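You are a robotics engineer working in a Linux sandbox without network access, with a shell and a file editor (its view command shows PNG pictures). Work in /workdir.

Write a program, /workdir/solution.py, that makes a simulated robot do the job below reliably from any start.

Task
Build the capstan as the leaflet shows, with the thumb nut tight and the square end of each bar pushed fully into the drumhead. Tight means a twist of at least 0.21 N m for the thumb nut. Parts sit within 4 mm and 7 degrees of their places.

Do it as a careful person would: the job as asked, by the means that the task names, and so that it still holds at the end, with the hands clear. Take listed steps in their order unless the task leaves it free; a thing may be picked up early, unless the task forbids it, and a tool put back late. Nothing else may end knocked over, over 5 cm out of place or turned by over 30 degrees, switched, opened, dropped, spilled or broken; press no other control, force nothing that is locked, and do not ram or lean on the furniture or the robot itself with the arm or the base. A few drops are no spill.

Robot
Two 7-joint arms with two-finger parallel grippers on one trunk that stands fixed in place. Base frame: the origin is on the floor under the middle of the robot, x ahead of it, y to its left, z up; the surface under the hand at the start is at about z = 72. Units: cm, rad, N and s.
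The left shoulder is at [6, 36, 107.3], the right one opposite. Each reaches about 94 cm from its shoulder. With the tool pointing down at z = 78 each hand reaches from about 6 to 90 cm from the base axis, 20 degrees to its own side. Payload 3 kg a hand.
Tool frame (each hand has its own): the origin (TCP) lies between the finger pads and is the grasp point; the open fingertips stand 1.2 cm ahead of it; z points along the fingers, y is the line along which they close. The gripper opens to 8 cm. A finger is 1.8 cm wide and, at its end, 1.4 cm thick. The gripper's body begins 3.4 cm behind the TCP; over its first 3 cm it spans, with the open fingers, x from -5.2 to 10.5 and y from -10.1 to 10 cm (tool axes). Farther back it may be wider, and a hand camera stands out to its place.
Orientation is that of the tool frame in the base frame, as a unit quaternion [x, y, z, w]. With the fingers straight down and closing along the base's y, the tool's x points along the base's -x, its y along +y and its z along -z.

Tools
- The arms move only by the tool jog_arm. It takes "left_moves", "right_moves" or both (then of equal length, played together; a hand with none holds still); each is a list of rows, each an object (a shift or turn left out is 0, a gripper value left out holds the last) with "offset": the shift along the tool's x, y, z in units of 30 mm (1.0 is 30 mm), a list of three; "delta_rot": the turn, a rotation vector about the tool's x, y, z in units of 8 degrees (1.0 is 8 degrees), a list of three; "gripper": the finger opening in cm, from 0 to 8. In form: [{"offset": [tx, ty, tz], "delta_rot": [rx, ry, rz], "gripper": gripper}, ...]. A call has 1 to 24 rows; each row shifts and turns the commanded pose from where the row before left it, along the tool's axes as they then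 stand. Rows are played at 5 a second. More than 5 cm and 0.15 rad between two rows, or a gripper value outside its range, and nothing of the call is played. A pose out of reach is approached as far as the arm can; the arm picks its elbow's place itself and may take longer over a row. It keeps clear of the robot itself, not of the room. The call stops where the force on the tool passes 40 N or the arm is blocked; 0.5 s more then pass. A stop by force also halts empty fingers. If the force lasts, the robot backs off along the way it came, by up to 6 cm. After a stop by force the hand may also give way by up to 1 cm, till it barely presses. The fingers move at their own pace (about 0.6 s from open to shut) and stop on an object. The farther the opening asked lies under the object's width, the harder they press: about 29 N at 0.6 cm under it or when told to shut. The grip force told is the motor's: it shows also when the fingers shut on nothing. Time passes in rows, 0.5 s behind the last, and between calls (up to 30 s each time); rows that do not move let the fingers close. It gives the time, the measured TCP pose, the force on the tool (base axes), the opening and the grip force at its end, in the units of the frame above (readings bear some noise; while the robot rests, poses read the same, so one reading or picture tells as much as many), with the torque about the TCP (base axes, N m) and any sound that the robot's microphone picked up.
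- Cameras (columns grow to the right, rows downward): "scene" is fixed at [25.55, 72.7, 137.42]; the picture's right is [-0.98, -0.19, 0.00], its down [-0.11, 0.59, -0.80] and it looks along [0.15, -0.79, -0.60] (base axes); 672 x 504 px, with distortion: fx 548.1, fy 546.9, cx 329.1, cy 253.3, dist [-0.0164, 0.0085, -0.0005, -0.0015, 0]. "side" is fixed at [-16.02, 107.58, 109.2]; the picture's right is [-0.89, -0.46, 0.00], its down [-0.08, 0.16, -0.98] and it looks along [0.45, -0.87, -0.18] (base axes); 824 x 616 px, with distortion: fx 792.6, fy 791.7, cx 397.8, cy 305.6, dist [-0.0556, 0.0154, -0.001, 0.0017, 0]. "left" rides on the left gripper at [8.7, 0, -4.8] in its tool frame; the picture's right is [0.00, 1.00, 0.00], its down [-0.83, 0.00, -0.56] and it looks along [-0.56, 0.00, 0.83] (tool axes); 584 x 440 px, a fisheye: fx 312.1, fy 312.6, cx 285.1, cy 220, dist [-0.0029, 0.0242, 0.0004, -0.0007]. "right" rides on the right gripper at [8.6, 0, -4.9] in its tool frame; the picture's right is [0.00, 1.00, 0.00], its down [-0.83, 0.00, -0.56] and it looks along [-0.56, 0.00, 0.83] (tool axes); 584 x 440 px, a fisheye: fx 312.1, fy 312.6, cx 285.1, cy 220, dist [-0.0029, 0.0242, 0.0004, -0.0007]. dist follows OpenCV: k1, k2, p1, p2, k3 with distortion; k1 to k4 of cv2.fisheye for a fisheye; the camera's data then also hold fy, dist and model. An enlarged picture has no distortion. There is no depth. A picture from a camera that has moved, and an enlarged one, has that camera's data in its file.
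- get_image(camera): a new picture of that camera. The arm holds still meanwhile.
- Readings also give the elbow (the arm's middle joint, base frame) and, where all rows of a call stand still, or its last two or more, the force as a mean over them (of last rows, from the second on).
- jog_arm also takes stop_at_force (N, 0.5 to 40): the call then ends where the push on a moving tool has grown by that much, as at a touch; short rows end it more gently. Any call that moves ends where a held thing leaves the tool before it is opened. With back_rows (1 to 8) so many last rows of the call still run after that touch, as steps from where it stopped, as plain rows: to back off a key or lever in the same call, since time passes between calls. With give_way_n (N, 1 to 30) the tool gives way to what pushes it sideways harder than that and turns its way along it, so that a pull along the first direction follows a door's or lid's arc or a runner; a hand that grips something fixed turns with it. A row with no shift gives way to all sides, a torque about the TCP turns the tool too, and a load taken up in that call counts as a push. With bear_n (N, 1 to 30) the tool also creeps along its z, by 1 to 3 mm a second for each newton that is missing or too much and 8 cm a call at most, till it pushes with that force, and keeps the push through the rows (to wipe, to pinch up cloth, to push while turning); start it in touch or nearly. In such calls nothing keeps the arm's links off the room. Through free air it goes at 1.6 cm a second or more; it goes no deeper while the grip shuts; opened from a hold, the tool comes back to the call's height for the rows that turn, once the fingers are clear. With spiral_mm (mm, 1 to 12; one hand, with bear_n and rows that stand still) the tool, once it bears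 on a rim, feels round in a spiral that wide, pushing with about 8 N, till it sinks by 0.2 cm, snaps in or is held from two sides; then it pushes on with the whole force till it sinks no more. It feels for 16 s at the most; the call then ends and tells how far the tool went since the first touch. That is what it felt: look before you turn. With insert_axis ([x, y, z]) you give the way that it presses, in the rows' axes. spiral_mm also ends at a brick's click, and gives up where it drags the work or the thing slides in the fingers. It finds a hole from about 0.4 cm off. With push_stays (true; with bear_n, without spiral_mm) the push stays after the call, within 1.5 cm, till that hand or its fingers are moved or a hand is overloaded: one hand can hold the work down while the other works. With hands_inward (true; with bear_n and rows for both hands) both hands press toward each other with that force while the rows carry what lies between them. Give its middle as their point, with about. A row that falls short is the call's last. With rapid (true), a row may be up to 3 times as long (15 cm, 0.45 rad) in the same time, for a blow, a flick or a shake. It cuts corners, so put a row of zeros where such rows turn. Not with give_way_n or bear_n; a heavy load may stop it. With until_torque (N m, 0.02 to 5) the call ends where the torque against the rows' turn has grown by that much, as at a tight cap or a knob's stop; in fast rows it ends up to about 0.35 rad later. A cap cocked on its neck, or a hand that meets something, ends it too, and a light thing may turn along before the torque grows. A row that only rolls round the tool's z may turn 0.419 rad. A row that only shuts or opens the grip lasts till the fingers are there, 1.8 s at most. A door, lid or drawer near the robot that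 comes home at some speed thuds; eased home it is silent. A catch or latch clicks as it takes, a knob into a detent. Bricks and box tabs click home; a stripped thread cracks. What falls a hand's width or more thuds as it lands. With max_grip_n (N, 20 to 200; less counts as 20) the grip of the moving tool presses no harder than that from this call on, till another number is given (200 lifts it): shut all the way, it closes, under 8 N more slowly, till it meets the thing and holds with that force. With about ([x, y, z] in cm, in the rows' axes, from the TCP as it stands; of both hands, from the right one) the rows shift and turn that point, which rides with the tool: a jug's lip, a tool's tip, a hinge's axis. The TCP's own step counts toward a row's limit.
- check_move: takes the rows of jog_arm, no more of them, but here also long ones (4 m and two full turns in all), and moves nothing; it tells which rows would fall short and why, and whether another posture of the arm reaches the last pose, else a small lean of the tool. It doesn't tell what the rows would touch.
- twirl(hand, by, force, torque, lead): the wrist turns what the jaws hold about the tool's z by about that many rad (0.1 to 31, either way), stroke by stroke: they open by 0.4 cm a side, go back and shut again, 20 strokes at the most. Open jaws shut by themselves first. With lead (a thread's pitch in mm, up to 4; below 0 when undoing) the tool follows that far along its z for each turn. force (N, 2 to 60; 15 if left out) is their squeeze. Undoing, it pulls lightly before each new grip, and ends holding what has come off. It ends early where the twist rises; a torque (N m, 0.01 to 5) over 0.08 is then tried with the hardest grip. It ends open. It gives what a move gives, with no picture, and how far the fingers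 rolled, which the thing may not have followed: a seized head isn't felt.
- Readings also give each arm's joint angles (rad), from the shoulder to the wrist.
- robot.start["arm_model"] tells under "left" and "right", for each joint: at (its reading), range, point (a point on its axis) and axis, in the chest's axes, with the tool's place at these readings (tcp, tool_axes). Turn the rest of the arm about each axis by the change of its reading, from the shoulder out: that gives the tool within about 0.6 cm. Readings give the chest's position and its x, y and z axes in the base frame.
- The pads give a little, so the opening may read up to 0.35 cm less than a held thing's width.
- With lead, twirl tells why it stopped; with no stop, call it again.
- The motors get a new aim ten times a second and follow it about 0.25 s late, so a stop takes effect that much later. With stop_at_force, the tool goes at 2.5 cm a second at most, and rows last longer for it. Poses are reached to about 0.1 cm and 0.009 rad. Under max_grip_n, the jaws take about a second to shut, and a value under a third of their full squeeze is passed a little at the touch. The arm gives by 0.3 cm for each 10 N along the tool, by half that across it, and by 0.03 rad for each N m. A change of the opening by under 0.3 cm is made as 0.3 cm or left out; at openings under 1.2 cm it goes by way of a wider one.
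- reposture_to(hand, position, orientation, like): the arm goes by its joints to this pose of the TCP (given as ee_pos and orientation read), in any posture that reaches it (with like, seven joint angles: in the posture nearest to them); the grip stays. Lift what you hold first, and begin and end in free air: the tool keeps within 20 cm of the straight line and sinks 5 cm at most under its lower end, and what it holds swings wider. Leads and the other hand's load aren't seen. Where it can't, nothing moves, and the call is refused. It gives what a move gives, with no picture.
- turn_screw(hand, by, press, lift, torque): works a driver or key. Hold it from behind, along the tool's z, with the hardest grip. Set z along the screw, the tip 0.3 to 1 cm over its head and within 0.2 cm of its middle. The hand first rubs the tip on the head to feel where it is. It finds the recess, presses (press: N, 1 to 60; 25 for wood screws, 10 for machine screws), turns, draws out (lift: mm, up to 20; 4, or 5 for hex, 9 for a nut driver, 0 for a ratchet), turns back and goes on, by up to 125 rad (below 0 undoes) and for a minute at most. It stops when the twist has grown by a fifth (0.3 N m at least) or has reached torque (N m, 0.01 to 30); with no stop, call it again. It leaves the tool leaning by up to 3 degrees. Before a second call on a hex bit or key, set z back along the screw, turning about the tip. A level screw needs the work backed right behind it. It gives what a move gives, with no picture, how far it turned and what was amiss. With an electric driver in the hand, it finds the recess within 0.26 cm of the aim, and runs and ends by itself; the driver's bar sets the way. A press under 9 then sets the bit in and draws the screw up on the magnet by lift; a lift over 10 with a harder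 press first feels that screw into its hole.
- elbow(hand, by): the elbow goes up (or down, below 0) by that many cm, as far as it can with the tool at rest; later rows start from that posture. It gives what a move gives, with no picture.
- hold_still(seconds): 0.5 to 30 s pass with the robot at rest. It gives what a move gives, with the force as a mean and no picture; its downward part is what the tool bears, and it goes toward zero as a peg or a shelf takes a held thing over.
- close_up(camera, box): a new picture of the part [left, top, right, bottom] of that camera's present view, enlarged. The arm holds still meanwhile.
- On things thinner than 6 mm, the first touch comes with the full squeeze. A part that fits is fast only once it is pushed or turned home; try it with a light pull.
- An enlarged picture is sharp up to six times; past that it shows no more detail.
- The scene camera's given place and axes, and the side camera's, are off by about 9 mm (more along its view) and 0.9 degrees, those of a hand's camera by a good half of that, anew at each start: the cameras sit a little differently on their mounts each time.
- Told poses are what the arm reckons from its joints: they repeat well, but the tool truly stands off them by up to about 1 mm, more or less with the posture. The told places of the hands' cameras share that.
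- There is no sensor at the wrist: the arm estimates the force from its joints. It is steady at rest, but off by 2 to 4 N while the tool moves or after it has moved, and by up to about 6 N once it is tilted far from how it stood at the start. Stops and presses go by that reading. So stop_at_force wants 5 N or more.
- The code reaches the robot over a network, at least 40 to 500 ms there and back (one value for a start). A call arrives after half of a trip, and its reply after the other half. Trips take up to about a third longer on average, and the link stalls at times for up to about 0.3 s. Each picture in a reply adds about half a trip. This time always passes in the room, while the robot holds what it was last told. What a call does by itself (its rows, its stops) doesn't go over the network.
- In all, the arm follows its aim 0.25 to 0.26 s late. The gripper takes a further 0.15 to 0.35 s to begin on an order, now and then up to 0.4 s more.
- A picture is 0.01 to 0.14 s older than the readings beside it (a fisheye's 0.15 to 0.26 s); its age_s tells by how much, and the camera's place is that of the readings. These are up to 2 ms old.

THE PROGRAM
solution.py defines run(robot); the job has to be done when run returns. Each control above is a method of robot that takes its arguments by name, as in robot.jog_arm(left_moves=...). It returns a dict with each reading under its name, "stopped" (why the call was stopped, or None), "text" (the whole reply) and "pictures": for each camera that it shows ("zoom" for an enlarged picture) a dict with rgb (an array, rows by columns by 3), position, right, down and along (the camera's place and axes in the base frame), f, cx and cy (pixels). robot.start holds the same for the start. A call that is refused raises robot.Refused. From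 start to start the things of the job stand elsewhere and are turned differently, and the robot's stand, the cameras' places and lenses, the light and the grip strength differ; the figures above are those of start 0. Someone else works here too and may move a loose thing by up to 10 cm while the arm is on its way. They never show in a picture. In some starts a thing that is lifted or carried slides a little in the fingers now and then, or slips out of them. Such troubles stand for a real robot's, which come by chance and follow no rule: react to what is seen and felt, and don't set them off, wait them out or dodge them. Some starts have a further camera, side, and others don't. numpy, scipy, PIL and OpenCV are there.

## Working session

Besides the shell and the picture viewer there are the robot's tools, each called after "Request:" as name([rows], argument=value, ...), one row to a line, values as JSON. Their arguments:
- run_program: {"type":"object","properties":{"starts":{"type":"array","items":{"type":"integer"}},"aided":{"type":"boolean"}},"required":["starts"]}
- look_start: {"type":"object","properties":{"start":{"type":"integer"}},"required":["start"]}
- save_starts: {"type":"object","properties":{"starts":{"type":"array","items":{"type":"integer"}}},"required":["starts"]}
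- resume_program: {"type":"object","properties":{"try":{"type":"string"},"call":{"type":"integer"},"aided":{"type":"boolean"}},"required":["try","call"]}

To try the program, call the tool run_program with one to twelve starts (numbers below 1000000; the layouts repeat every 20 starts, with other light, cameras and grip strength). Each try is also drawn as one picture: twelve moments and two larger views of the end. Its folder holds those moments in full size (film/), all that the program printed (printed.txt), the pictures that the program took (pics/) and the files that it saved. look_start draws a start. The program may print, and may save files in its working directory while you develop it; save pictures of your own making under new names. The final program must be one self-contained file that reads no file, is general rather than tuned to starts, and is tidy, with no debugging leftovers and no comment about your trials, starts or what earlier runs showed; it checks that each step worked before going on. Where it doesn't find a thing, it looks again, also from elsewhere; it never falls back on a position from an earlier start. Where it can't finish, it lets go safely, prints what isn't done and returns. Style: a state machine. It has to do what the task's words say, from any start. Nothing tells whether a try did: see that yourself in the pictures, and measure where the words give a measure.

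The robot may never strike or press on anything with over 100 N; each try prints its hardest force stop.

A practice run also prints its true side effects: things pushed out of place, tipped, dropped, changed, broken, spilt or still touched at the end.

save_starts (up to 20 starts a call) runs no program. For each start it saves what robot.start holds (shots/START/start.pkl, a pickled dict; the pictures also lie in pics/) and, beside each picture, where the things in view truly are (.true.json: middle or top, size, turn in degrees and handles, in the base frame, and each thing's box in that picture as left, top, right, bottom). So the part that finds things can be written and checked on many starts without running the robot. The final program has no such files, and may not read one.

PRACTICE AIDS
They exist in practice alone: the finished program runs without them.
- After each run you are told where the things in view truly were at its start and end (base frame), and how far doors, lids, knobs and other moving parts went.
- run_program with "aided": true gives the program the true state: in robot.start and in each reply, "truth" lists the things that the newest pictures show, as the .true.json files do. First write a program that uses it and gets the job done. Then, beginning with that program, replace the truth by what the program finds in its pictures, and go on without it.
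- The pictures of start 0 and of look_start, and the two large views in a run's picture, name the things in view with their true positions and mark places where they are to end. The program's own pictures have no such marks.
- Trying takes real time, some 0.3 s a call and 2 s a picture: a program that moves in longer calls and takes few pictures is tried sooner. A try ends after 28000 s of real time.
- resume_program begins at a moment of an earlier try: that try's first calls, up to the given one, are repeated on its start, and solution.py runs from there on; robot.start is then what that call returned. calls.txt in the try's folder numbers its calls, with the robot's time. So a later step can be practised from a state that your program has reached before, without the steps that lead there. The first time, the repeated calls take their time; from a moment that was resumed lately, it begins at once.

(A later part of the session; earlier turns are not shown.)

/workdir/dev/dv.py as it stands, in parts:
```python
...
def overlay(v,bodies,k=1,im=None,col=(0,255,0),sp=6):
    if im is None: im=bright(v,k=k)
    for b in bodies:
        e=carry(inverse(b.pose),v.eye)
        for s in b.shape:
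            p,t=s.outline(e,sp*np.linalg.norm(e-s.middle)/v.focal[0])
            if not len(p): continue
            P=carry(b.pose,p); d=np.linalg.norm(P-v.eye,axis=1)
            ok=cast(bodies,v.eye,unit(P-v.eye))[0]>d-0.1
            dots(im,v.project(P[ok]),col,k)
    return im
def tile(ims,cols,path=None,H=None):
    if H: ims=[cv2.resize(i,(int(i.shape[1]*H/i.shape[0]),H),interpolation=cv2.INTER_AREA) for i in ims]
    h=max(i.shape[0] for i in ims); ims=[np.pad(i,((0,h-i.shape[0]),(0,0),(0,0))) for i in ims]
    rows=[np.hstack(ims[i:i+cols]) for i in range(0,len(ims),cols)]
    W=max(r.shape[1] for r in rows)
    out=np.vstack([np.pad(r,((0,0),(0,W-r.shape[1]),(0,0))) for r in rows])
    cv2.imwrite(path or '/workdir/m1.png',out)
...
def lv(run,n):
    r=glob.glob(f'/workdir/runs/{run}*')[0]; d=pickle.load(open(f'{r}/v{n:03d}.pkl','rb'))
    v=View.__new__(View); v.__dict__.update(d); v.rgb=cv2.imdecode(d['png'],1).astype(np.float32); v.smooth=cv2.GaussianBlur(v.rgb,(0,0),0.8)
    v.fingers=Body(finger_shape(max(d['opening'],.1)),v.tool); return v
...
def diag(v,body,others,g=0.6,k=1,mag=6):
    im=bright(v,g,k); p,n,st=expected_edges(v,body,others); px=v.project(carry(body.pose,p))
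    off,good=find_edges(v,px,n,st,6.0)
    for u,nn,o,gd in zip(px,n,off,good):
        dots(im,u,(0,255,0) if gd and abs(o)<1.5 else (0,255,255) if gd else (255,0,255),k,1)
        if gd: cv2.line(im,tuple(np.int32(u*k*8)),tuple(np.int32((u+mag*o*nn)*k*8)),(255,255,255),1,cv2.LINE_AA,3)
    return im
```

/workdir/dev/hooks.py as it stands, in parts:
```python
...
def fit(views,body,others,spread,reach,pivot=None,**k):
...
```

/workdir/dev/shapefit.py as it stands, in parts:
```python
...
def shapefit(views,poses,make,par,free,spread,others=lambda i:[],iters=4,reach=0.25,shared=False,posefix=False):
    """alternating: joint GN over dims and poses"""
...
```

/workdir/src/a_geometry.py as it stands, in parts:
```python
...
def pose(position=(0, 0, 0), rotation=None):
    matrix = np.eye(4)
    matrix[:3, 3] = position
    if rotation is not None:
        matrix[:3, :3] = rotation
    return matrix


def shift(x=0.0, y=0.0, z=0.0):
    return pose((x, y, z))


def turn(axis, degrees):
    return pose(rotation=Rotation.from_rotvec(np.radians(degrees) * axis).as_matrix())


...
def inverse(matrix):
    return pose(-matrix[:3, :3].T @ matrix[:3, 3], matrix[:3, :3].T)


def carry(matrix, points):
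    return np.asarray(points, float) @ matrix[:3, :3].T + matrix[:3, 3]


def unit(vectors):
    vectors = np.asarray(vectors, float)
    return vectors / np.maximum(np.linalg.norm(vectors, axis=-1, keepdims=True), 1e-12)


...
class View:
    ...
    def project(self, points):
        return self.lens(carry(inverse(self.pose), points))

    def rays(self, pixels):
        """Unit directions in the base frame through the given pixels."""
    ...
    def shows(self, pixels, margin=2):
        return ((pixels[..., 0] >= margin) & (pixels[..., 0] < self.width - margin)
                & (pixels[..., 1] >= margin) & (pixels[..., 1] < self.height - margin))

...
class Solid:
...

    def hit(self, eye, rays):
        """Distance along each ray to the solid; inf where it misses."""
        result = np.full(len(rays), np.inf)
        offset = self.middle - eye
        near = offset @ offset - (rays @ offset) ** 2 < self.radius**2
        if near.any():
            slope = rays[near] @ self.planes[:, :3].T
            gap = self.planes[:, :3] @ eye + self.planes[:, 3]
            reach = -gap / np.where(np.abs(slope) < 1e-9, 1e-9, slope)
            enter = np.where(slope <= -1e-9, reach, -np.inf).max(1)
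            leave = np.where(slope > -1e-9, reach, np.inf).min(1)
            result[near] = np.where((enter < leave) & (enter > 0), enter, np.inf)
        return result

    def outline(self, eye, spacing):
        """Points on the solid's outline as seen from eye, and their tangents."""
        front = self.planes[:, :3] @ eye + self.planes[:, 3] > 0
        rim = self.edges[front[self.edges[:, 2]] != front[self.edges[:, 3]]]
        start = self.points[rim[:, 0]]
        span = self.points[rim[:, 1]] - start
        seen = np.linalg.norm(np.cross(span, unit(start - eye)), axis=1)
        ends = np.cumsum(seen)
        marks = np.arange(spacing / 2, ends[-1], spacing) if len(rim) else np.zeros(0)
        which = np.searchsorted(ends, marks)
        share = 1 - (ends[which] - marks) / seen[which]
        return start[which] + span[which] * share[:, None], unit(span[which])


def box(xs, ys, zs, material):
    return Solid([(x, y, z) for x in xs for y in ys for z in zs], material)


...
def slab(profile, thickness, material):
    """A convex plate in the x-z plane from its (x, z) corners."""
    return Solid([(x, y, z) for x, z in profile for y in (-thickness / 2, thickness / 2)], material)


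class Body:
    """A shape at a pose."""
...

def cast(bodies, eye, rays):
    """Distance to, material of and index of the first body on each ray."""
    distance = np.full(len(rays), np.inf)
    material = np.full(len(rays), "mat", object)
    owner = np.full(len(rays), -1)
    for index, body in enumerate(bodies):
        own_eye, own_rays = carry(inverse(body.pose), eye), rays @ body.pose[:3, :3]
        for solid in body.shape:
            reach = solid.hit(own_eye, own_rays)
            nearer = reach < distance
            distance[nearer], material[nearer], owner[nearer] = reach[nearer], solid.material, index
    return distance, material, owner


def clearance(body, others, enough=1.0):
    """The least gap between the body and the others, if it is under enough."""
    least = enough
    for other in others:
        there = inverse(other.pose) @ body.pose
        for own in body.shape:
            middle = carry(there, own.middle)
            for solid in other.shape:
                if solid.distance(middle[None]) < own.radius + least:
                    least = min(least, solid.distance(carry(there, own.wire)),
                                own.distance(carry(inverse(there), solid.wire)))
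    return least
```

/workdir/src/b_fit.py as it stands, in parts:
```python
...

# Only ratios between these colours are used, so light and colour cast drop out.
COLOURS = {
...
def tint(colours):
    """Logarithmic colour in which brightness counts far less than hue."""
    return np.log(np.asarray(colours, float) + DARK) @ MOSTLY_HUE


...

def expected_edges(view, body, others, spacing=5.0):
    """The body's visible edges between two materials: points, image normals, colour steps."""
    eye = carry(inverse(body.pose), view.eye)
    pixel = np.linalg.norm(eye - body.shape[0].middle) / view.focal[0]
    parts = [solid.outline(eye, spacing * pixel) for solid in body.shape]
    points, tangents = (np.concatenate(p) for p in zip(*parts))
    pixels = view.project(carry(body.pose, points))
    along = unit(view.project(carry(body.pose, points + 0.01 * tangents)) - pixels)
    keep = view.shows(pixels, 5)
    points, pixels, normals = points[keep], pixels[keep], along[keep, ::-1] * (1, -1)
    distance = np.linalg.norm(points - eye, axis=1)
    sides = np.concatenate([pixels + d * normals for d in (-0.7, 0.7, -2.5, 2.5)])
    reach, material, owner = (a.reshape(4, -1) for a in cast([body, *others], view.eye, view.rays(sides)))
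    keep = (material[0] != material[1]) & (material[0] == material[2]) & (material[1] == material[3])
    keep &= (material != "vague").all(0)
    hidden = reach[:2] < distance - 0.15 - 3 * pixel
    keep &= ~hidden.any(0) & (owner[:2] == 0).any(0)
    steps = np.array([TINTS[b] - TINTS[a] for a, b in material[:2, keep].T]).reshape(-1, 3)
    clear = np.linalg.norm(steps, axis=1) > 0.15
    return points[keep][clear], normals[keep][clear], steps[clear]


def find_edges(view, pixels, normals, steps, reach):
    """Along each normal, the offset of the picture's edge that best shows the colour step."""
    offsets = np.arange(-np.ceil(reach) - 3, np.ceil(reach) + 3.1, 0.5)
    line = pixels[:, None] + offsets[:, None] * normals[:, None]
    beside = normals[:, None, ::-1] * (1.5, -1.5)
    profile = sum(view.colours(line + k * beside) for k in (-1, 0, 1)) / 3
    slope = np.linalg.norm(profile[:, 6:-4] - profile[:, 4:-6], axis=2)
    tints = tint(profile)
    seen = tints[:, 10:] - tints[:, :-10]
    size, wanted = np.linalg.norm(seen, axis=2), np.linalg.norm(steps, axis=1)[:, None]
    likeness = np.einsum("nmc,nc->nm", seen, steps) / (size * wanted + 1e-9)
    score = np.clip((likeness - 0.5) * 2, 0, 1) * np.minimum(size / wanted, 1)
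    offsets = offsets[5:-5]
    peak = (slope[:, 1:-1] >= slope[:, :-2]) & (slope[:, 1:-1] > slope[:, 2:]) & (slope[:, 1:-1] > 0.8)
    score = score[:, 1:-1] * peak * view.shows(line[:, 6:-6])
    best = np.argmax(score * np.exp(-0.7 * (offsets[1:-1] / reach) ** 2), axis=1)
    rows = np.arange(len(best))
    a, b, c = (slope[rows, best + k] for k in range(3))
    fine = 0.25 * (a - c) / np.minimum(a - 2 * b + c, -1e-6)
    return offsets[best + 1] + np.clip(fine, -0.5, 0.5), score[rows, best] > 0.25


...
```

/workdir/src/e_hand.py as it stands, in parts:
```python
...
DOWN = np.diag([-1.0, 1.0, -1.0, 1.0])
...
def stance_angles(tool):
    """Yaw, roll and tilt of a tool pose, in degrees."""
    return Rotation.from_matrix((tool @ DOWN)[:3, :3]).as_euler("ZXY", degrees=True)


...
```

```bash
cd /workdir; python3 - <<'E'
p='src/a_geometry.py'; s=open(p).read()
a=s.index('    def hit(self'); b=s.index('def box(')
s=s[:a]+'''    def hit(self, eye, rays):
        """Distance along each ray to the solid (inf where it misses) and the face that it meets."""
        distance, face = np.full(len(rays), np.inf), np.zeros(len(rays), int)
        offset = self.middle - eye
        near = offset @ offset - (rays @ offset) ** 2 < self.radius**2
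        if near.any():
            slope = rays[near] @ self.planes[:, :3].T
            gap = self.planes[:, :3] @ eye + self.planes[:, 3]
            reach = -gap / np.where(np.abs(slope) < 1e-9, 1e-9, slope)
            entries = np.where(slope <= -1e-9, reach, -np.inf)
            enter, leave = entries.max(1), np.where(slope > -1e-9, reach, np.inf).min(1)
            distance[near], face[near] = np.where((enter < leave) & (enter > 0), enter, np.inf), entries.argmax(1)
        return distance, face

    def outline(self, eye, up, spacing):
        """Points and tangents of the outline seen from eye, and of creases between top and sides."""
        front = (self.planes[:, :3] @ eye + self.planes[:, 3] > 0)[self.edges[:, 2:]]
        rise = (self.planes[:, :3] @ up)[self.edges[:, 2:]]
        rim = self.edges[(front.sum(1) == 1) | (front.all(1) & (np.ptp(rise, axis=1) > 0.6))]
        start = self.points[rim[:, 0]]
        span = self.points[rim[:, 1]] - start
        seen = np.linalg.norm(np.cross(span, unit(start - eye)), axis=1)
        ends = np.cumsum(seen)
        marks = np.arange(spacing / 2, ends[-1], spacing) if len(rim) else np.zeros(0)
        which = np.searchsorted(ends, marks)
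        share = 1 - (ends[which] - marks) / seen[which]
        return start[which] + span[which] * share[:, None], unit(span[which])


'''+s[b:]
a=s.index('def cast('); b=s.index('def clearance(')
s=s[:a]+'''def cast(bodies, eye, rays):
    """For the first surface on each ray: distance, material, index of its body and how far it faces up."""
    distance, rise = np.full(len(rays), np.inf), np.ones(len(rays))
    material, owner = np.full(len(rays), "mat", object), np.full(len(rays), -1)
    for index, body in enumerate(bodies):
        own_eye, own_rays = carry(inverse(body.pose), eye), rays @ body.pose[:3, :3]
        for solid in body.shape:
            reach, face = solid.hit(own_eye, own_rays)
            nearer = reach < distance
            distance[nearer], material[nearer], owner[nearer] = reach[nearer], solid.material, index
            rise[nearer] = solid.planes[face[nearer], :3] @ body.pose[2, :3]
    return distance, material, owner, rise


'''+s[b:]
open(p,'w').write(s)
p='src/b_fit.py'; s=open(p).read()
a=s.index('# Only ratios'); b=s.index('DARK =')
s=s[:a]+'''# The colours of faces that look up. Only their ratios are used, so light and colour cast drop out.
COLOURS = {
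    "mat": (40, 44, 43), "deck": (110, 84, 55), "steel": (52, 50, 45), "iron": (38, 33, 28),
    "oak": (54, 30, 17), "brass": (105, 74, 24), "drum": (99, 60, 36), "red": (100, 37, 28),
    "ash": (108, 82, 41), "holder": (100, 96, 85), "pad": (44, 39, 33), "hand": (160, 148, 126),
    "vague": (60, 60, 60),
}
'''+s[b:]
a=s.index('TINTS ='); b=s.index('def find_edges')
s=s[:a]+'''def expected_edges(view, body, others, spacing=5.0):
    """The edges of the body that should show in a view: points, normals in the picture, colour steps."""
    eye = carry(inverse(body.pose), view.eye)
    pixel = np.linalg.norm(eye - body.shape[0].middle) / view.focal[0]
    parts = [solid.outline(eye, body.pose[2, :3], spacing * pixel) for solid in body.shape]
    points, tangents = (np.concatenate(part) for part in zip(*parts))
    pixels = view.project(carry(body.pose, points))
    along = unit(view.project(carry(body.pose, points + 0.01 * tangents)) - pixels)
    keep = view.shows(pixels, 5)
    points, pixels, normals = points[keep], pixels[keep], along[keep, ::-1] * (1, -1)
    sides = np.concatenate([pixels + d * normals for d in (-0.7, 0.7, -2.5, 2.5)])
    reach, material, owner, rise = (a.reshape(4, -1) for a in cast([body, *others], view.eye, view.rays(sides)))
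    colours = np.array([COLOURS[name] for name in material.ravel()], float).reshape(4, -1, 3)
    tints = tint(colours * np.exp(0.7 * (rise[..., None] - 1)))
    steps = tints[1] - tints[0]
    keep = (np.linalg.norm(steps, axis=1) > 0.15) & (material != "vague").all(0) & (owner[:2] == 0).any(0)
    keep &= (np.linalg.norm(tints[2:] - tints[:2], axis=2) < 0.12).all(0)
    keep &= (reach[:2] > np.linalg.norm(points - eye, axis=1) - 0.15 - 3 * pixel).all(0)
    return points[keep], normals[keep], steps[keep]


'''+s[b:]
open(p,'w').write(s)
p='dev/dv.py'; s=open(p).read()
s=s.replace("s.outline(e,sp","s.outline(e,b.pose[2,:3],sp")
open(p,'w').write(s)
E
cat dev/shapefit.py
```

```text
from dv import *
from scipy.spatial import cKDTree
def shapefit(views,poses,make,par,free,spread,others=lambda i:[],iters=4,reach=0.25,shared=False,posefix=False):
    """alternating: joint GN over dims and poses"""
    par=dict(par); poses=list(poses); sp=np.array(spread)*np.repeat([1,np.pi/180],3); fr=np.nonzero(sp)[0]
    for it in range(iters):
        shape=make(**par); data=[]
        for i,(v,T) in enumerate(zip(views,poses)):
            b=Body(shape,T); p,n,s=expected_edges(v,b,others(i),3)
            P=carry(T,p); px=v.project(P); w=max(3,reach*0.5**it*v.focal[0]/np.linalg.norm(P.mean(0)-v.eye))
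            o,g=find_edges(v,px,n,s,w); data.append((p[g],n[g],px[g],o[g],w))
        shapes=[make(**{**par,k:par[k]+0.01}) for k in free]
        rows=[];res=[];sc=[]
        npose=1 if shared else len(views)
        for i,(v,T) in enumerate(zip(views,poses)):
            p,n,px,o,w=data[i]; J=np.zeros((len(p),len(free)+len(fr)*npose))
            e=carry(inverse(T),v.eye)
            def dense(sh):
                q,t=(np.concatenate(a) for a in zip(*[s.outline(e,0.01) for s in sh])); return q,t
            for k,sh in enumerate(shapes):
                q,t=dense(sh); _,j=cKDTree(q).query(p); qq=q[j]+t[j]*np.sum((p-q[j])*t[j],1)[:,None]
                J[:,k]=np.sum((v.project(carry(T,qq))-px)*n,1)/0.01
            for k,a in enumerate(fr):
                st=np.zeros(6); st[a]=1e-4
                J[:,len(free)+(0 if shared else i*len(fr))+k]=np.sum((v.project(carry(T@twist(st),p))-px)*n,1)/1e-4
            rows.append(J);res.append(o);sc.append(np.full(len(o),max(0.6,w/4)))
        J=np.vstack(rows);r=np.concatenate(res);sc=np.concatenate(sc); x=np.zeros(J.shape[1])
        pr=np.r_[np.full(len(free),0.3),np.tile(sp[fr],npose)]
        for _ in range(10):
            w=1/(1+((r-J@x)/sc)**2)**2/sc**2
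            H=J.T@(J*w[:,None])+np.diag(1/pr**2); x=np.linalg.solve(H,J.T@(w*r))
        for k,nm in enumerate(free): par[nm]+=x[k]
        for i in range(len(views)):
            st=np.zeros(6); o=len(free)+(0 if shared else i*len(fr)); st[fr]=x[o:o+len(fr)]; poses[i]=poses[i]@twist(st)
        sd=np.sqrt(np.diag(np.linalg.inv(H)))
    print('med res',np.median(np.abs(r-J@x)).round(3),{k:f'{par[k]:.3f}+-{sd[i]:.3f}' for i,k in enumerate(free)})
    return par,poses
```

```bash
cd /workdir/dev; sed -i 's/s.outline(e,0.01)/s.outline(e,T[2,:3],0.01)/' shapefit.py; cat > t14.py <<'E'
from shapefit import *
def wh(x0=-.5,x1=2.65,y=.9,h=1.0,top=1.67,z1=4.6,z2=4.4,w2=1.32,z3=2.7,w3=1.62,z4=1.3,foot=2.15,th=.8,H=5.8):
    return [slab([(0,h),(foot,h),(foot,z4),(w3,z3),(0,z3)],th,'red'),slab([(0,z3),(w3,z3),(w2,z2),(0,z2)],th,'red'),
            slab([(0,z2),(w2,z2),(top,z1),(top,H),(0,H)],th,'red'),box((x0,x1),(-y,y),(0,h),'holder')]
par=dict(x0=-.5,x1=2.65,y=.9,h=1.0,top=1.67,z1=4.6,z2=4.4,w2=1.32,z3=2.7,w3=1.62,z4=1.3,foot=2.15,th=.8,H=5.8)
vs=[];Ts=[]
for n0,(x,y) in ((17,(49.47,19.55)),(21,(55.5,19.58)),(25,(49.47,25.07)),(29,(43.47,25.07)),(33,(55.47,25.07))):
    V=[lv('009_',n0+k) for k in range(3 if n0!=33 else 2)]
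    b=Body(wh(**par),shift(x,y,72.9)@turn(Z,-90)); print(round(fit(V,b,[],[.3,.3,.3,1,1,2],0.3),2),b.position,stance_angles(b.pose@DOWN))
    vs+=V; Ts+=[b.pose]*len(V)
par,Ts=shapefit(vs,Ts,wh,par,['x0','x1','y','h','top','z1','z2','w2','z3','w3','z4','foot','th'],[.03,.03,.03,.2,.2,.2],reach=0.15,iters=4)
tile([diag(vs[i],Body(wh(**par),Ts[i]),[]) for i in (0,1,2)],3)
E
python3 t14.py
```

```text
0.72 [49.451 19.53  72.926] [-90.183   0.012  -0.097]
0.65 [55.442 19.6   72.924] [-90.155  -0.063   0.294]
0.87 [49.444 25.082 72.936] [-90.257   0.061   0.199]
0.83 [43.451 25.074 72.936] [-90.181  -0.062   0.025]
0.6 [55.468 25.03  72.894] [-90.197   0.028  -0.044]
med res 0.106 {'x0': '-0.509+-0.002', 'x1': '2.645+-0.002', 'y': '0.904+-0.000', 'h': '0.992+-0.002', 'top': '1.670+-0.002', 'z1': '4.598+-0.004', 'z2': '4.394+-0.009', 'w2': '1.317+-0.004', 'z3': '2.663+-0.019', 'w3': '1.622+-0.006', 'z4': '1.151+-0.009', 'foot': '2.185+-0.002', 'th': '0.803+-0.001'}
```

View /workdir/m1.png

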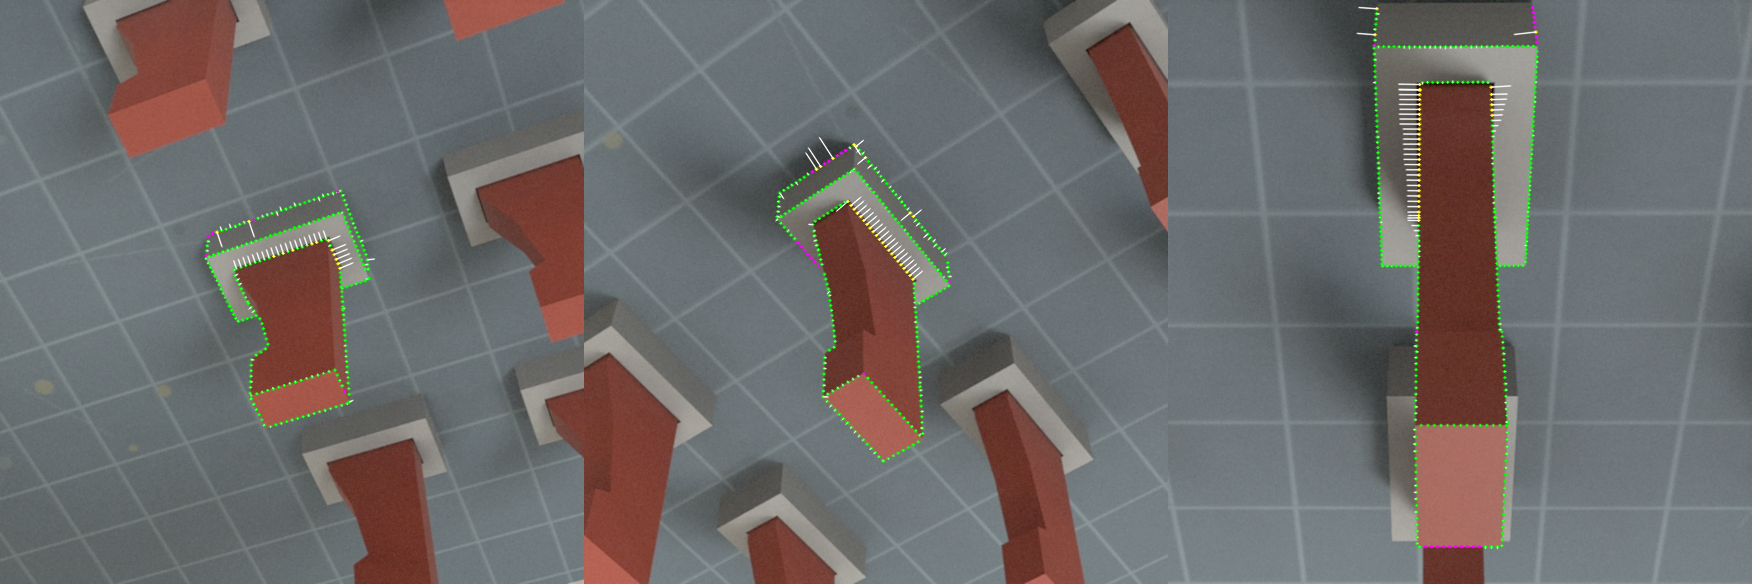

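```bash
cd /workdir && ls && ls src dev runs && wc -l src/*.py && cat src/a_geometry.py
```

```text
dev
m1.png
m2.png
m3.png
m_scene.png
pics
runs
shots
solution.py
src
start0
dev:
D0left.pkl
D0right.pkl
base0.py
build.sh
dv.py
hooks.py
mont.py
shapefit.py
t1.py
t10.py
t11.py
t12.py
t13.py
t14.py
t2.py
t3.py
t4.py
t5.py
t6.py
t7.py
t8.py
t9.py
x1.py
x2.py

runs:
002_start0
003_start0
004_start0
005_start0
006_start0
007_start0
008_start19
008_start4
008_start9
009_start0
010_start0
011_start0

src:
a_geometry.py
b_fit.py
c_parts.py
d_search.py
e_hand.py
f_bench.py
g_job.py
  267 src/a_geometry.py
  132 src/b_fit.py
   65 src/c_parts.py
  142 src/d_search.py
  160 src/e_hand.py
   91 src/f_bench.py
  324 src/g_job.py
 1181 total
from enum import Enum, auto
from functools import cached_property, lru_cache

import cv2
import numpy as np
from scipy import ndimage
from scipy.optimize import linear_sum_assignment
from scipy.spatial import ConvexHull
from scipy.spatial.transform import Rotation

# ----------------------------------------------------------------------------
# Poses (4 x 4 matrices, cm) and cameras
# ----------------------------------------------------------------------------

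X, Y, Z = np.eye(3)


def pose(position=(0, 0, 0), rotation=None):
    matrix = np.eye(4)
    matrix[:3, 3] = position
    if rotation is not None:
        matrix[:3, :3] = rotation
    return matrix


def shift(x=0.0, y=0.0, z=0.0):
    return pose((x, y, z))


def turn(axis, degrees):
    return pose(rotation=Rotation.from_rotvec(np.radians(degrees) * axis).as_matrix())


def twist(step):
    """The pose given by a shift (cm) and a rotation vector (rad)."""
    return pose(step[:3], Rotation.from_rotvec(step[3:]).as_matrix())


def untwist(matrix):
    return np.r_[matrix[:3, 3], Rotation.from_matrix(matrix[:3, :3]).as_rotvec()]


def inverse(matrix):
    return pose(-matrix[:3, :3].T @ matrix[:3, 3], matrix[:3, :3].T)


def carry(matrix, points):
    return np.asarray(points, float) @ matrix[:3, :3].T + matrix[:3, 3]


def unit(vectors):
    vectors = np.asarray(vectors, float)
    return vectors / np.maximum(np.linalg.norm(vectors, axis=-1, keepdims=True), 1e-12)


def wrap(degrees, period=360.0):
    return (degrees + period / 2) % period - period / 2


def heading(vector):
    return np.degrees(np.arctan2(vector[1], vector[0]))


def angle_between(a, b):
    return np.degrees(np.arccos(np.clip(unit(a) @ unit(b), -1, 1)))


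def turn_between(a, b):
    return np.degrees(np.linalg.norm(untwist(inverse(a) @ b)[3:]))


def frame(position, z_axis, x_hint):
    """A pose with the given z axis and its x axis as near to x_hint as may be."""
    z_axis = unit(z_axis)
    y_axis = unit(np.cross(z_axis, x_hint))
    return pose(position, np.column_stack([np.cross(y_axis, z_axis), y_axis, z_axis]))


class View:
    """A picture with its lens and the place of its camera."""

    def __init__(self, picture):
        self.rgb = np.asarray(picture["rgb"], np.float32)
        self.height, self.width = self.rgb.shape[:2]
        axes = np.column_stack([picture["right"], picture["down"], picture["along"]])
        self.pose = pose(picture["position"], Rotation.from_matrix(axes).as_matrix())
        self.focal = np.array([picture["f"], picture.get("fy", picture["f"])], float)
        self.centre = np.array([picture["cx"], picture["cy"]], float)
        self.fisheye = picture.get("model") == "fisheye"
        self.dist = np.array(picture.get("dist", np.zeros(5)), float)
        self.smooth = cv2.GaussianBlur(self.rgb, (0, 0), 0.8)

    @property
    def eye(self):
        return self.pose[:3, 3]

    def lens(self, q):
        """Pixels of points given in the camera's own frame."""
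        k = self.dist
        if self.fisheye:
            r = np.maximum(np.hypot(q[..., 0], q[..., 1]), 1e-9)
            a = np.arctan2(r, q[..., 2])
            bent = a * (1 + k[0] * a**2 + k[1] * a**4 + k[2] * a**6 + k[3] * a**8)
            return q[..., :2] * (bent / r)[..., None] * self.focal + self.centre
        flat = q[..., :2] / np.maximum(q[..., 2:], 1e-3)
        if k.any():
            x, y = flat[..., 0], flat[..., 1]
            r2 = np.minimum(x * x + y * y, 2.0)
            gain = 1 + k[0] * r2 + k[1] * r2**2 + k[4] * r2**3
            flat = np.stack([x * gain + 2 * k[2] * x * y + k[3] * (r2 + 2 * x * x),
                             y * gain + 2 * k[3] * x * y + k[2] * (r2 + 2 * y * y)], -1)
        return flat * self.focal + self.centre

    def project(self, points):
        return self.lens(carry(inverse(self.pose), points))

    def rays(self, pixels):
        """Unit directions in the base frame through the given pixels."""
        pixels = np.asarray(pixels, float)
        flat = (pixels - self.centre) / self.focal
        for _ in range(8 if self.dist.any() else 1):
            if self.fisheye:
                a = np.linalg.norm(flat, axis=-1, keepdims=True)
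                q = np.concatenate([flat * np.sinc(a / np.pi), np.cos(a)], -1)
            else:
                q = np.concatenate([flat, np.ones_like(flat[..., :1])], -1)
            flat = flat + (pixels - self.lens(q)) / self.focal
        return unit(q) @ self.pose[:3, :3].T

    def on_level(self, pixels, z):
        """Where the rays through the pixels meet the level plane at height z."""
        rays = self.rays(pixels)
        return self.eye + rays * ((z - self.eye[2]) / np.minimum(rays[..., 2:], -1e-3))

    def shows(self, pixels, margin=2):
        return ((pixels[..., 0] >= margin) & (pixels[..., 0] < self.width - margin)
                & (pixels[..., 1] >= margin) & (pixels[..., 1] < self.height - margin))

    def colours(self, pixels):
        flat = pixels.reshape(-1, 2).T[::-1]
        planes = [ndimage.map_coordinates(self.smooth[..., c], flat, order=1, mode="nearest")
                  for c in range(3)]
        return np.stack(planes, -1).reshape(pixels.shape[:-1] + (3,))


# ----------------------------------------------------------------------------
# Shapes: unions of convex solids
# ----------------------------------------------------------------------------

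class Solid:
    """A convex solid of one material."""

    def __init__(self, points, material):
        self.points = np.asarray(points, float)
        self.material = material
        hull = ConvexHull(self.points)
        self.planes, face = np.unique(np.round(hull.equations, 5) + 0.0, axis=0, return_inverse=True)
        face = face.ravel()
        edges = [(*np.delete(corners, k), face[i], face[j])
                 for i, (corners, neighbours) in enumerate(zip(hull.simplices, hull.neighbors))
                 for k, j in enumerate(neighbours) if j > i and face[i] != face[j]]
        self.edges = np.array(edges)
        self.middle = self.points.mean(0)
        self.radius = np.linalg.norm(self.points - self.middle, axis=1).max()

    @cached_property
    def wire(self):
        """Points along the edges, about half a centimetre apart."""
        ends = self.points[self.edges[:, :2]]
        points = np.concatenate([np.linspace(a, b, int(2 * np.linalg.norm(b - a)) + 2) for a, b in ends])
        return points[np.unique(np.round(points / 0.3), axis=0, return_index=True)[1]]

    def distance(self, points):
        """Roughly how far the nearest of the points is outside the solid; below 0 inside."""
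        return np.min(np.max(points @ self.planes[:, :3].T + self.planes[:, 3], axis=1))

    def hit(self, eye, rays):
        """Distance along each ray to the solid (inf where it misses) and the face that it meets."""
        distance, face = np.full(len(rays), np.inf), np.zeros(len(rays), int)
        offset = self.middle - eye
        near = offset @ offset - (rays @ offset) ** 2 < self.radius**2
        if near.any():
            slope = rays[near] @ self.planes[:, :3].T
            gap = self.planes[:, :3] @ eye + self.planes[:, 3]
            reach = -gap / np.where(np.abs(slope) < 1e-9, 1e-9, slope)
            entries = np.where(slope <= -1e-9, reach, -np.inf)
            enter, leave = entries.max(1), np.where(slope > -1e-9, reach, np.inf).min(1)
            distance[near], face[near] = np.where((enter < leave) & (enter > 0), enter, np.inf), entries.argmax(1)
        return distance, face

    def outline(self, eye, up, spacing):
        """Points and tangents of the outline seen from eye, and of creases between top and sides."""
        front = (self.planes[:, :3] @ eye + self.planes[:, 3] > 0)[self.edges[:, 2:]]
        rise = (self.planes[:, :3] @ up)[self.edges[:, 2:]]
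        rim = self.edges[(front.sum(1) == 1) | (front.all(1) & (np.ptp(rise, axis=1) > 0.6))]
        start = self.points[rim[:, 0]]
        span = self.points[rim[:, 1]] - start
        seen = np.linalg.norm(np.cross(span, unit(start - eye)), axis=1)
        ends = np.cumsum(seen)
        marks = np.arange(spacing / 2, ends[-1], spacing) if len(rim) else np.zeros(0)
        which = np.searchsorted(ends, marks)
        share = 1 - (ends[which] - marks) / seen[which]
        return start[which] + span[which] * share[:, None], unit(span[which])


def box(xs, ys, zs, material):
    return Solid([(x, y, z) for x in xs for y in ys for z in zs], material)


def lathe(profile, material, sides=48, phase=0.0, place=np.eye(4)):
    """A convex solid round the z axis from (radius, height) pairs."""
    angles = np.radians(phase + np.arange(sides) * 360 / sides)
    points = [(r * np.cos(a), r * np.sin(a), z) for r, z in profile for a in angles]
    return Solid(carry(place, points), material)


def slab(profile, thickness, material):
    """A convex plate in the x-z plane from its (x, z) corners."""
    return Solid([(x, y, z) for x, z in profile for y in (-thickness / 2, thickness / 2)], material)


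class Body:
    """A shape at a pose."""

    def __init__(self, shape, place):
        self.shape, self.pose = shape, place

    @property
    def position(self):
        return self.pose[:3, 3]

    @property
    def points(self):
        return carry(self.pose, np.concatenate([solid.points for solid in self.shape]))

    @property
    def middle(self):
        points = np.concatenate([solid.points for solid in self.shape])
        return carry(self.pose, (points.min(0) + points.max(0)) / 2)


def cast(bodies, eye, rays):
    """For the first surface on each ray: distance, material, index of its body and how far it faces up."""
    distance, rise = np.full(len(rays), np.inf), np.ones(len(rays))
    material, owner = np.full(len(rays), "mat", object), np.full(len(rays), -1)
    for index, body in enumerate(bodies):
        own_eye, own_rays = carry(inverse(body.pose), eye), rays @ body.pose[:3, :3]
        for solid in body.shape:
            reach, face = solid.hit(own_eye, own_rays)
            nearer = reach < distance
            distance[nearer], material[nearer], owner[nearer] = reach[nearer], solid.material, index
            rise[nearer] = solid.planes[face[nearer], :3] @ body.pose[2, :3]
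    return distance, material, owner, rise


def clearance(body, others, enough=1.0):
    """The least gap between the body and the others, if it is under enough."""
    least = enough
    for other in others:
        there = inverse(other.pose) @ body.pose
        for own in body.shape:
            middle = carry(there, own.middle)
            for solid in other.shape:
                if solid.distance(middle[None]) < own.radius + least:
                    least = min(least, solid.distance(carry(there, own.wire)),
                                own.distance(carry(inverse(there), solid.wire)))
    return least
```

```bash
cd /workdir && cat src/b_fit.py src/c_parts.py
```

```text
# ----------------------------------------------------------------------------
# Fitting shapes to the edges in pictures
# ----------------------------------------------------------------------------

# The colours of faces that look up. Only their ratios are used, so light and colour cast drop out.
COLOURS = {
    "mat": (40, 44, 43), "deck": (110, 84, 55), "steel": (52, 50, 45), "iron": (38, 33, 28),
    "oak": (54, 30, 17), "brass": (105, 74, 24), "drum": (99, 60, 36), "red": (100, 37, 28),
    "ash": (108, 82, 41), "holder": (100, 96, 85), "pad": (44, 39, 33), "hand": (160, 148, 126),
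    "vague": (60, 60, 60),
}
DARK = 5.0
MOSTLY_HUE = np.eye(3) - 0.7 / 3


def tint(colours):
    """Logarithmic colour in which brightness counts far less than hue."""
    return np.log(np.asarray(colours, float) + DARK) @ MOSTLY_HUE


def expected_edges(view, body, others, spacing=5.0):
    """The edges of the body that should show in a view: points, normals in the picture, colour steps."""
    eye = carry(inverse(body.pose), view.eye)
    pixel = np.linalg.norm(eye - body.shape[0].middle) / view.focal[0]
    parts = [solid.outline(eye, body.pose[2, :3], spacing * pixel) for solid in body.shape]
    points, tangents = (np.concatenate(part) for part in zip(*parts))
    pixels = view.project(carry(body.pose, points))
    along = unit(view.project(carry(body.pose, points + 0.01 * tangents)) - pixels)
    keep = view.shows(pixels, 5)
    points, pixels, normals = points[keep], pixels[keep], along[keep, ::-1] * (1, -1)
    sides = np.concatenate([pixels + d * normals for d in (-0.7, 0.7, -2.5, 2.5)])
    reach, material, owner, rise = (a.reshape(4, -1) for a in cast([body, *others], view.eye, view.rays(sides)))
    colours = np.array([COLOURS[name] for name in material.ravel()], float).reshape(4, -1, 3)
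    tints = tint(colours * np.exp(0.7 * (rise[..., None] - 1)))
    steps = tints[1] - tints[0]
    keep = (np.linalg.norm(steps, axis=1) > 0.15) & (material != "vague").all(0) & (owner[:2] == 0).any(0)
    keep &= (np.linalg.norm(tints[2:] - tints[:2], axis=2) < 0.12).all(0)
    keep &= (reach[:2] > np.linalg.norm(points - eye, axis=1) - 0.15 - 3 * pixel).all(0)
    return points[keep], normals[keep], steps[keep]


def find_edges(view, pixels, normals, steps, reach):
    """Along each normal, the offset of the picture's edge that best shows the colour step."""
    offsets = np.arange(-np.ceil(reach) - 3, np.ceil(reach) + 3.1, 0.5)
    line = pixels[:, None] + offsets[:, None] * normals[:, None]
    beside = normals[:, None, ::-1] * (1.5, -1.5)
    profile = sum(view.colours(line + k * beside) for k in (-1, 0, 1)) / 3
    slope = np.linalg.norm(profile[:, 6:-4] - profile[:, 4:-6], axis=2)
    tints = tint(profile)
    seen = tints[:, 10:] - tints[:, :-10]
    size, wanted = np.linalg.norm(seen, axis=2), np.linalg.norm(steps, axis=1)[:, None]
    likeness = np.einsum("nmc,nc->nm", seen, steps) / (size * wanted + 1e-9)
    score = np.clip((likeness - 0.5) * 2, 0, 1) * np.minimum(size / wanted, 1)
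    offsets = offsets[5:-5]
    peak = (slope[:, 1:-1] >= slope[:, :-2]) & (slope[:, 1:-1] > slope[:, 2:]) & (slope[:, 1:-1] > 0.8)
    score = score[:, 1:-1] * peak * view.shows(line[:, 6:-6])
    best = np.argmax(score * np.exp(-0.7 * (offsets[1:-1] / reach) ** 2), axis=1)
    rows = np.arange(len(best))
    a, b, c = (slope[rows, best + k] for k in range(3))
    fine = 0.25 * (a - c) / np.minimum(a - 2 * b + c, -1e-6)
    return offsets[best + 1] + np.clip(fine, -0.5, 0.5), score[rows, best] > 0.25


def adjust(pairs, others, arrange, spread, reach):
    """Fit parameters so that each (view, body) pair's edges lie on those in the picture.

    arrange(parameters) sets the poses, spread is each parameter's expected size and reach (cm)
    is how far the edges may be off at first. Gives the share of the edges that were found.
    """
    spread = np.asarray(spread, float)
    values = np.zeros(len(spread))
    share = 0.0
    for stage in (reach, 0.6 * reach, 0.3 * reach, 0.12 * reach, 0.0, 0.0):
        arrange(values)
        matches, expected = [], 0
        for view, body in pairs:
            points, normals, steps = expected_edges(view, body, [o for o in others if o is not body])
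            expected += len(points)
            if len(points):
                places = carry(body.pose, points)
                window = max(3.0, stage * view.focal[0] / np.linalg.norm(places.mean(0) - view.eye))
                pixels = view.project(places)
                offset, good = find_edges(view, pixels, normals, steps, window)
                goal = np.sum(pixels * normals, 1) + offset
                matches.append((view, body, points[good], normals[good], goal[good], window))
        if sum(len(m[2]) for m in matches) < 12:
            return 0.0
        scale = np.concatenate([np.full(len(m[2]), m[5] / 4) for m in matches])

        def misses(trial):
            arrange(trial)
            return np.concatenate([np.sum(view.project(carry(body.pose, points)) * normals, 1) - goal
                                   for view, body, points, normals, goal, _ in matches])

        miss = misses(values)
        slopes = np.column_stack([(misses(values + 1e-3 * step) - miss) / 1e-3 for step in np.diag(spread)])
        change = np.zeros(len(spread))
        for _ in range(8):
            weight = 1 / (1 + ((miss + slopes @ change) / scale) ** 2) ** 2 / (8 * scale**2)
            normal = slopes.T @ (slopes * weight[:, None]) + np.eye(len(spread))
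            change = -np.linalg.solve(normal, slopes.T @ (weight * miss) + values / spread)
        values = values + change * spread
        share = np.sum(np.abs(misses(values)) < 1.5) / expected
    return share


def fit(views, body, others, spread, reach, pivot=None):
    """Move the body onto its edges; spread is in cm and degrees, in the axes of pivot."""
    start = body.pose
    pivot = start if pivot is None else pivot
    spread = np.asarray(spread, float) * np.repeat([1, np.pi / 180], 3)
    free = spread > 0

    def arrange(values):
        step = np.zeros(6)
        step[free] = values
        body.pose = pivot @ twist(step) @ inverse(pivot) @ start

    return adjust([(view, body) for view in views], others, arrange, spread[free], reach)


def agreement(views, body, others):
    """The share of the body's edges that the pictures show just where they should be."""
    found = []
    for view in views:
        points, normals, steps = expected_edges(view, body, others)
        if len(points):
            offset, good = find_edges(view, view.project(carry(body.pose, points)), normals, steps, 4.0)
            found.append(good & (np.abs(offset) < 2.5))
    return np.concatenate(found).mean() if found else 0.0


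# ----------------------------------------------------------------------------
# The parts of the kit (cm)
# ----------------------------------------------------------------------------

CORNER = 1 / np.cos(np.pi / 6)
DECK_TOP, DISC_TOP, BARREL_TOP, KEY_TOP, STUD_TOP = 1.6, 2.8, 7.6, 9.0, 11.7
BARREL_FLAT = 1.8

# The origin is under the middle of the base; a slot lies along x.
BARREL = [
    box((-6.5, 6.5), (-6.5, 6.5), (1.0, DECK_TOP), "deck"),
    box((-6.5, 6.5), (-6.5, 6.5), (0.0, 1.0), "steel"),
    lathe([(4.7, DECK_TOP), (4.7, DISC_TOP)], "iron", 64),
    lathe([(BARREL_FLAT * CORNER, DISC_TOP), (BARREL_FLAT * CORNER, BARREL_TOP)], "oak", 6, 30),
    lathe([(0.8 * CORNER, BARREL_TOP), (0.8 * CORNER, KEY_TOP - 0.2), (0.63 * CORNER, KEY_TOP)], "oak", 6, 30),
    lathe([(0.4, KEY_TOP), (0.4, STUD_TOP - 0.1), (0.3, STUD_TOP)], "brass", 24),
]

# The origin is at the foot of the straight back; x points away from the barrel.
WHELP_HEIGHT = 5.8
WHELP = [
    slab([(0.12, 0), (2.03, 0), (2.15, 0.12), (2.15, 1.3), (1.62, 2.7), (0, 2.7), (0, 0.12)], 0.8, "red"),
    slab([(0, 2.7), (1.62, 2.7), (1.32, 4.4), (0, 4.4)], 0.8, "red"),
    slab([(0, 4.4), (1.32, 4.4), (1.67, 4.6), (1.67, WHELP_HEIGHT), (0, WHELP_HEIGHT)], 0.8, "red"),
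]
HOLDER = [box((-0.45, 2.6), (-0.85, 0.85), (0.0, 1.0), "holder")]
WHELP_IN_HOLDER = WHELP + HOLDER

# The origin is under the middle; a bar hole lies along x.
DRUM_RADIUS, DRUM_TOP, HUB_TOP, HOLE_LEVEL, HOLE_MOUTH = 4.4, 2.2, 3.3, 1.25, 1.04
DRUMHEAD = [lathe([(DRUM_RADIUS, low), (DRUM_RADIUS, high)], material, 64) for low, high, material in
            ((0.0, 0.2, "drum"), (0.2, 0.5, "iron"), (0.5, 1.8, "drum"), (1.8, 2.1, "iron"), (2.1, DRUM_TOP, "drum"))]
DRUMHEAD.append(lathe([(2.1, DRUM_TOP), (2.1, HUB_TOP)], "iron"))

# The origin is under the middle; a corner lies along x.
NUT_HEIGHT = 1.8
NUT = [lathe([(1.4, 0.4), (1.4, 1.5), (1.15, NUT_HEIGHT)], "brass", 12), lathe([(0.9, 0.0), (0.9, 0.4)], "brass", 24)]

# The origin is the middle of the square end; x runs to the handle.
BAR_LENGTH = 10.4
BAR = [
    Solid([(x, a * s, b * s) for x, s in ((0, 0.27), (0.15, 0.4), (4.2, 0.4)) for a in (-1, 1) for b in (-1, 1)], "ash"),
    lathe([(0.4, 4.2), (0.33, BAR_LENGTH - 0.18), (0.18, BAR_LENGTH)], "ash", 20, place=turn(Y, 90)),
]
RAILS = [box((x - 0.35, x + 0.35), (-2.1, 2.1), (-1.2, -0.4), "holder") for x in (2.0, 8.4)]

# The gripper behind its fingers, with the camera on its stick, in the tool frame.
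PALM = [box((-2.0, 2.0), (-10.1, 10.1), (-12.0, -3.4), "vague"), box((-5.3, 7.0), (-3.5, 3.5), (-16.0, -4.5), "vague")]
CAMERA = box((-2.0, 2.0), (-2.0, 2.0), (-3.0, 0.6), "vague")


@lru_cache(None)
def finger_shape(opening):
    """Both fingers in the tool frame; faces that aren't modelled closely are vague."""
    shape = []
    for side in (-1, 1):
        for top, inner, outer, material in ((-0.53, 0.35, 0.96, "pad"), (-0.53, 0.02, 0.35, "vague"),
                                            (-0.6, 0.96, 1.43, "hand")):
            corners = [(0.88, top), (-0.9, top), (0.88, 0.92), (-0.9, 0.92), (0.58, 1.22), (-0.6, 1.22)]
            shape.append(Solid([(x, side * (opening / 2 + y), z) for x, z in corners for y in (inner, outer)], material))
        arm = [(0.9, 0.85, -0.6), (0.9, 1.5, -0.6), (1.1, 1.6, -3.4), (1.1, 3.2, -2.4), (1.1, 3.2, -3.4)]
        shape.append(Solid([(a * x, side * (opening / 2 + y), z) for x, y, z in arm for a in (-1, 1)], "vague"))
    return shape
```

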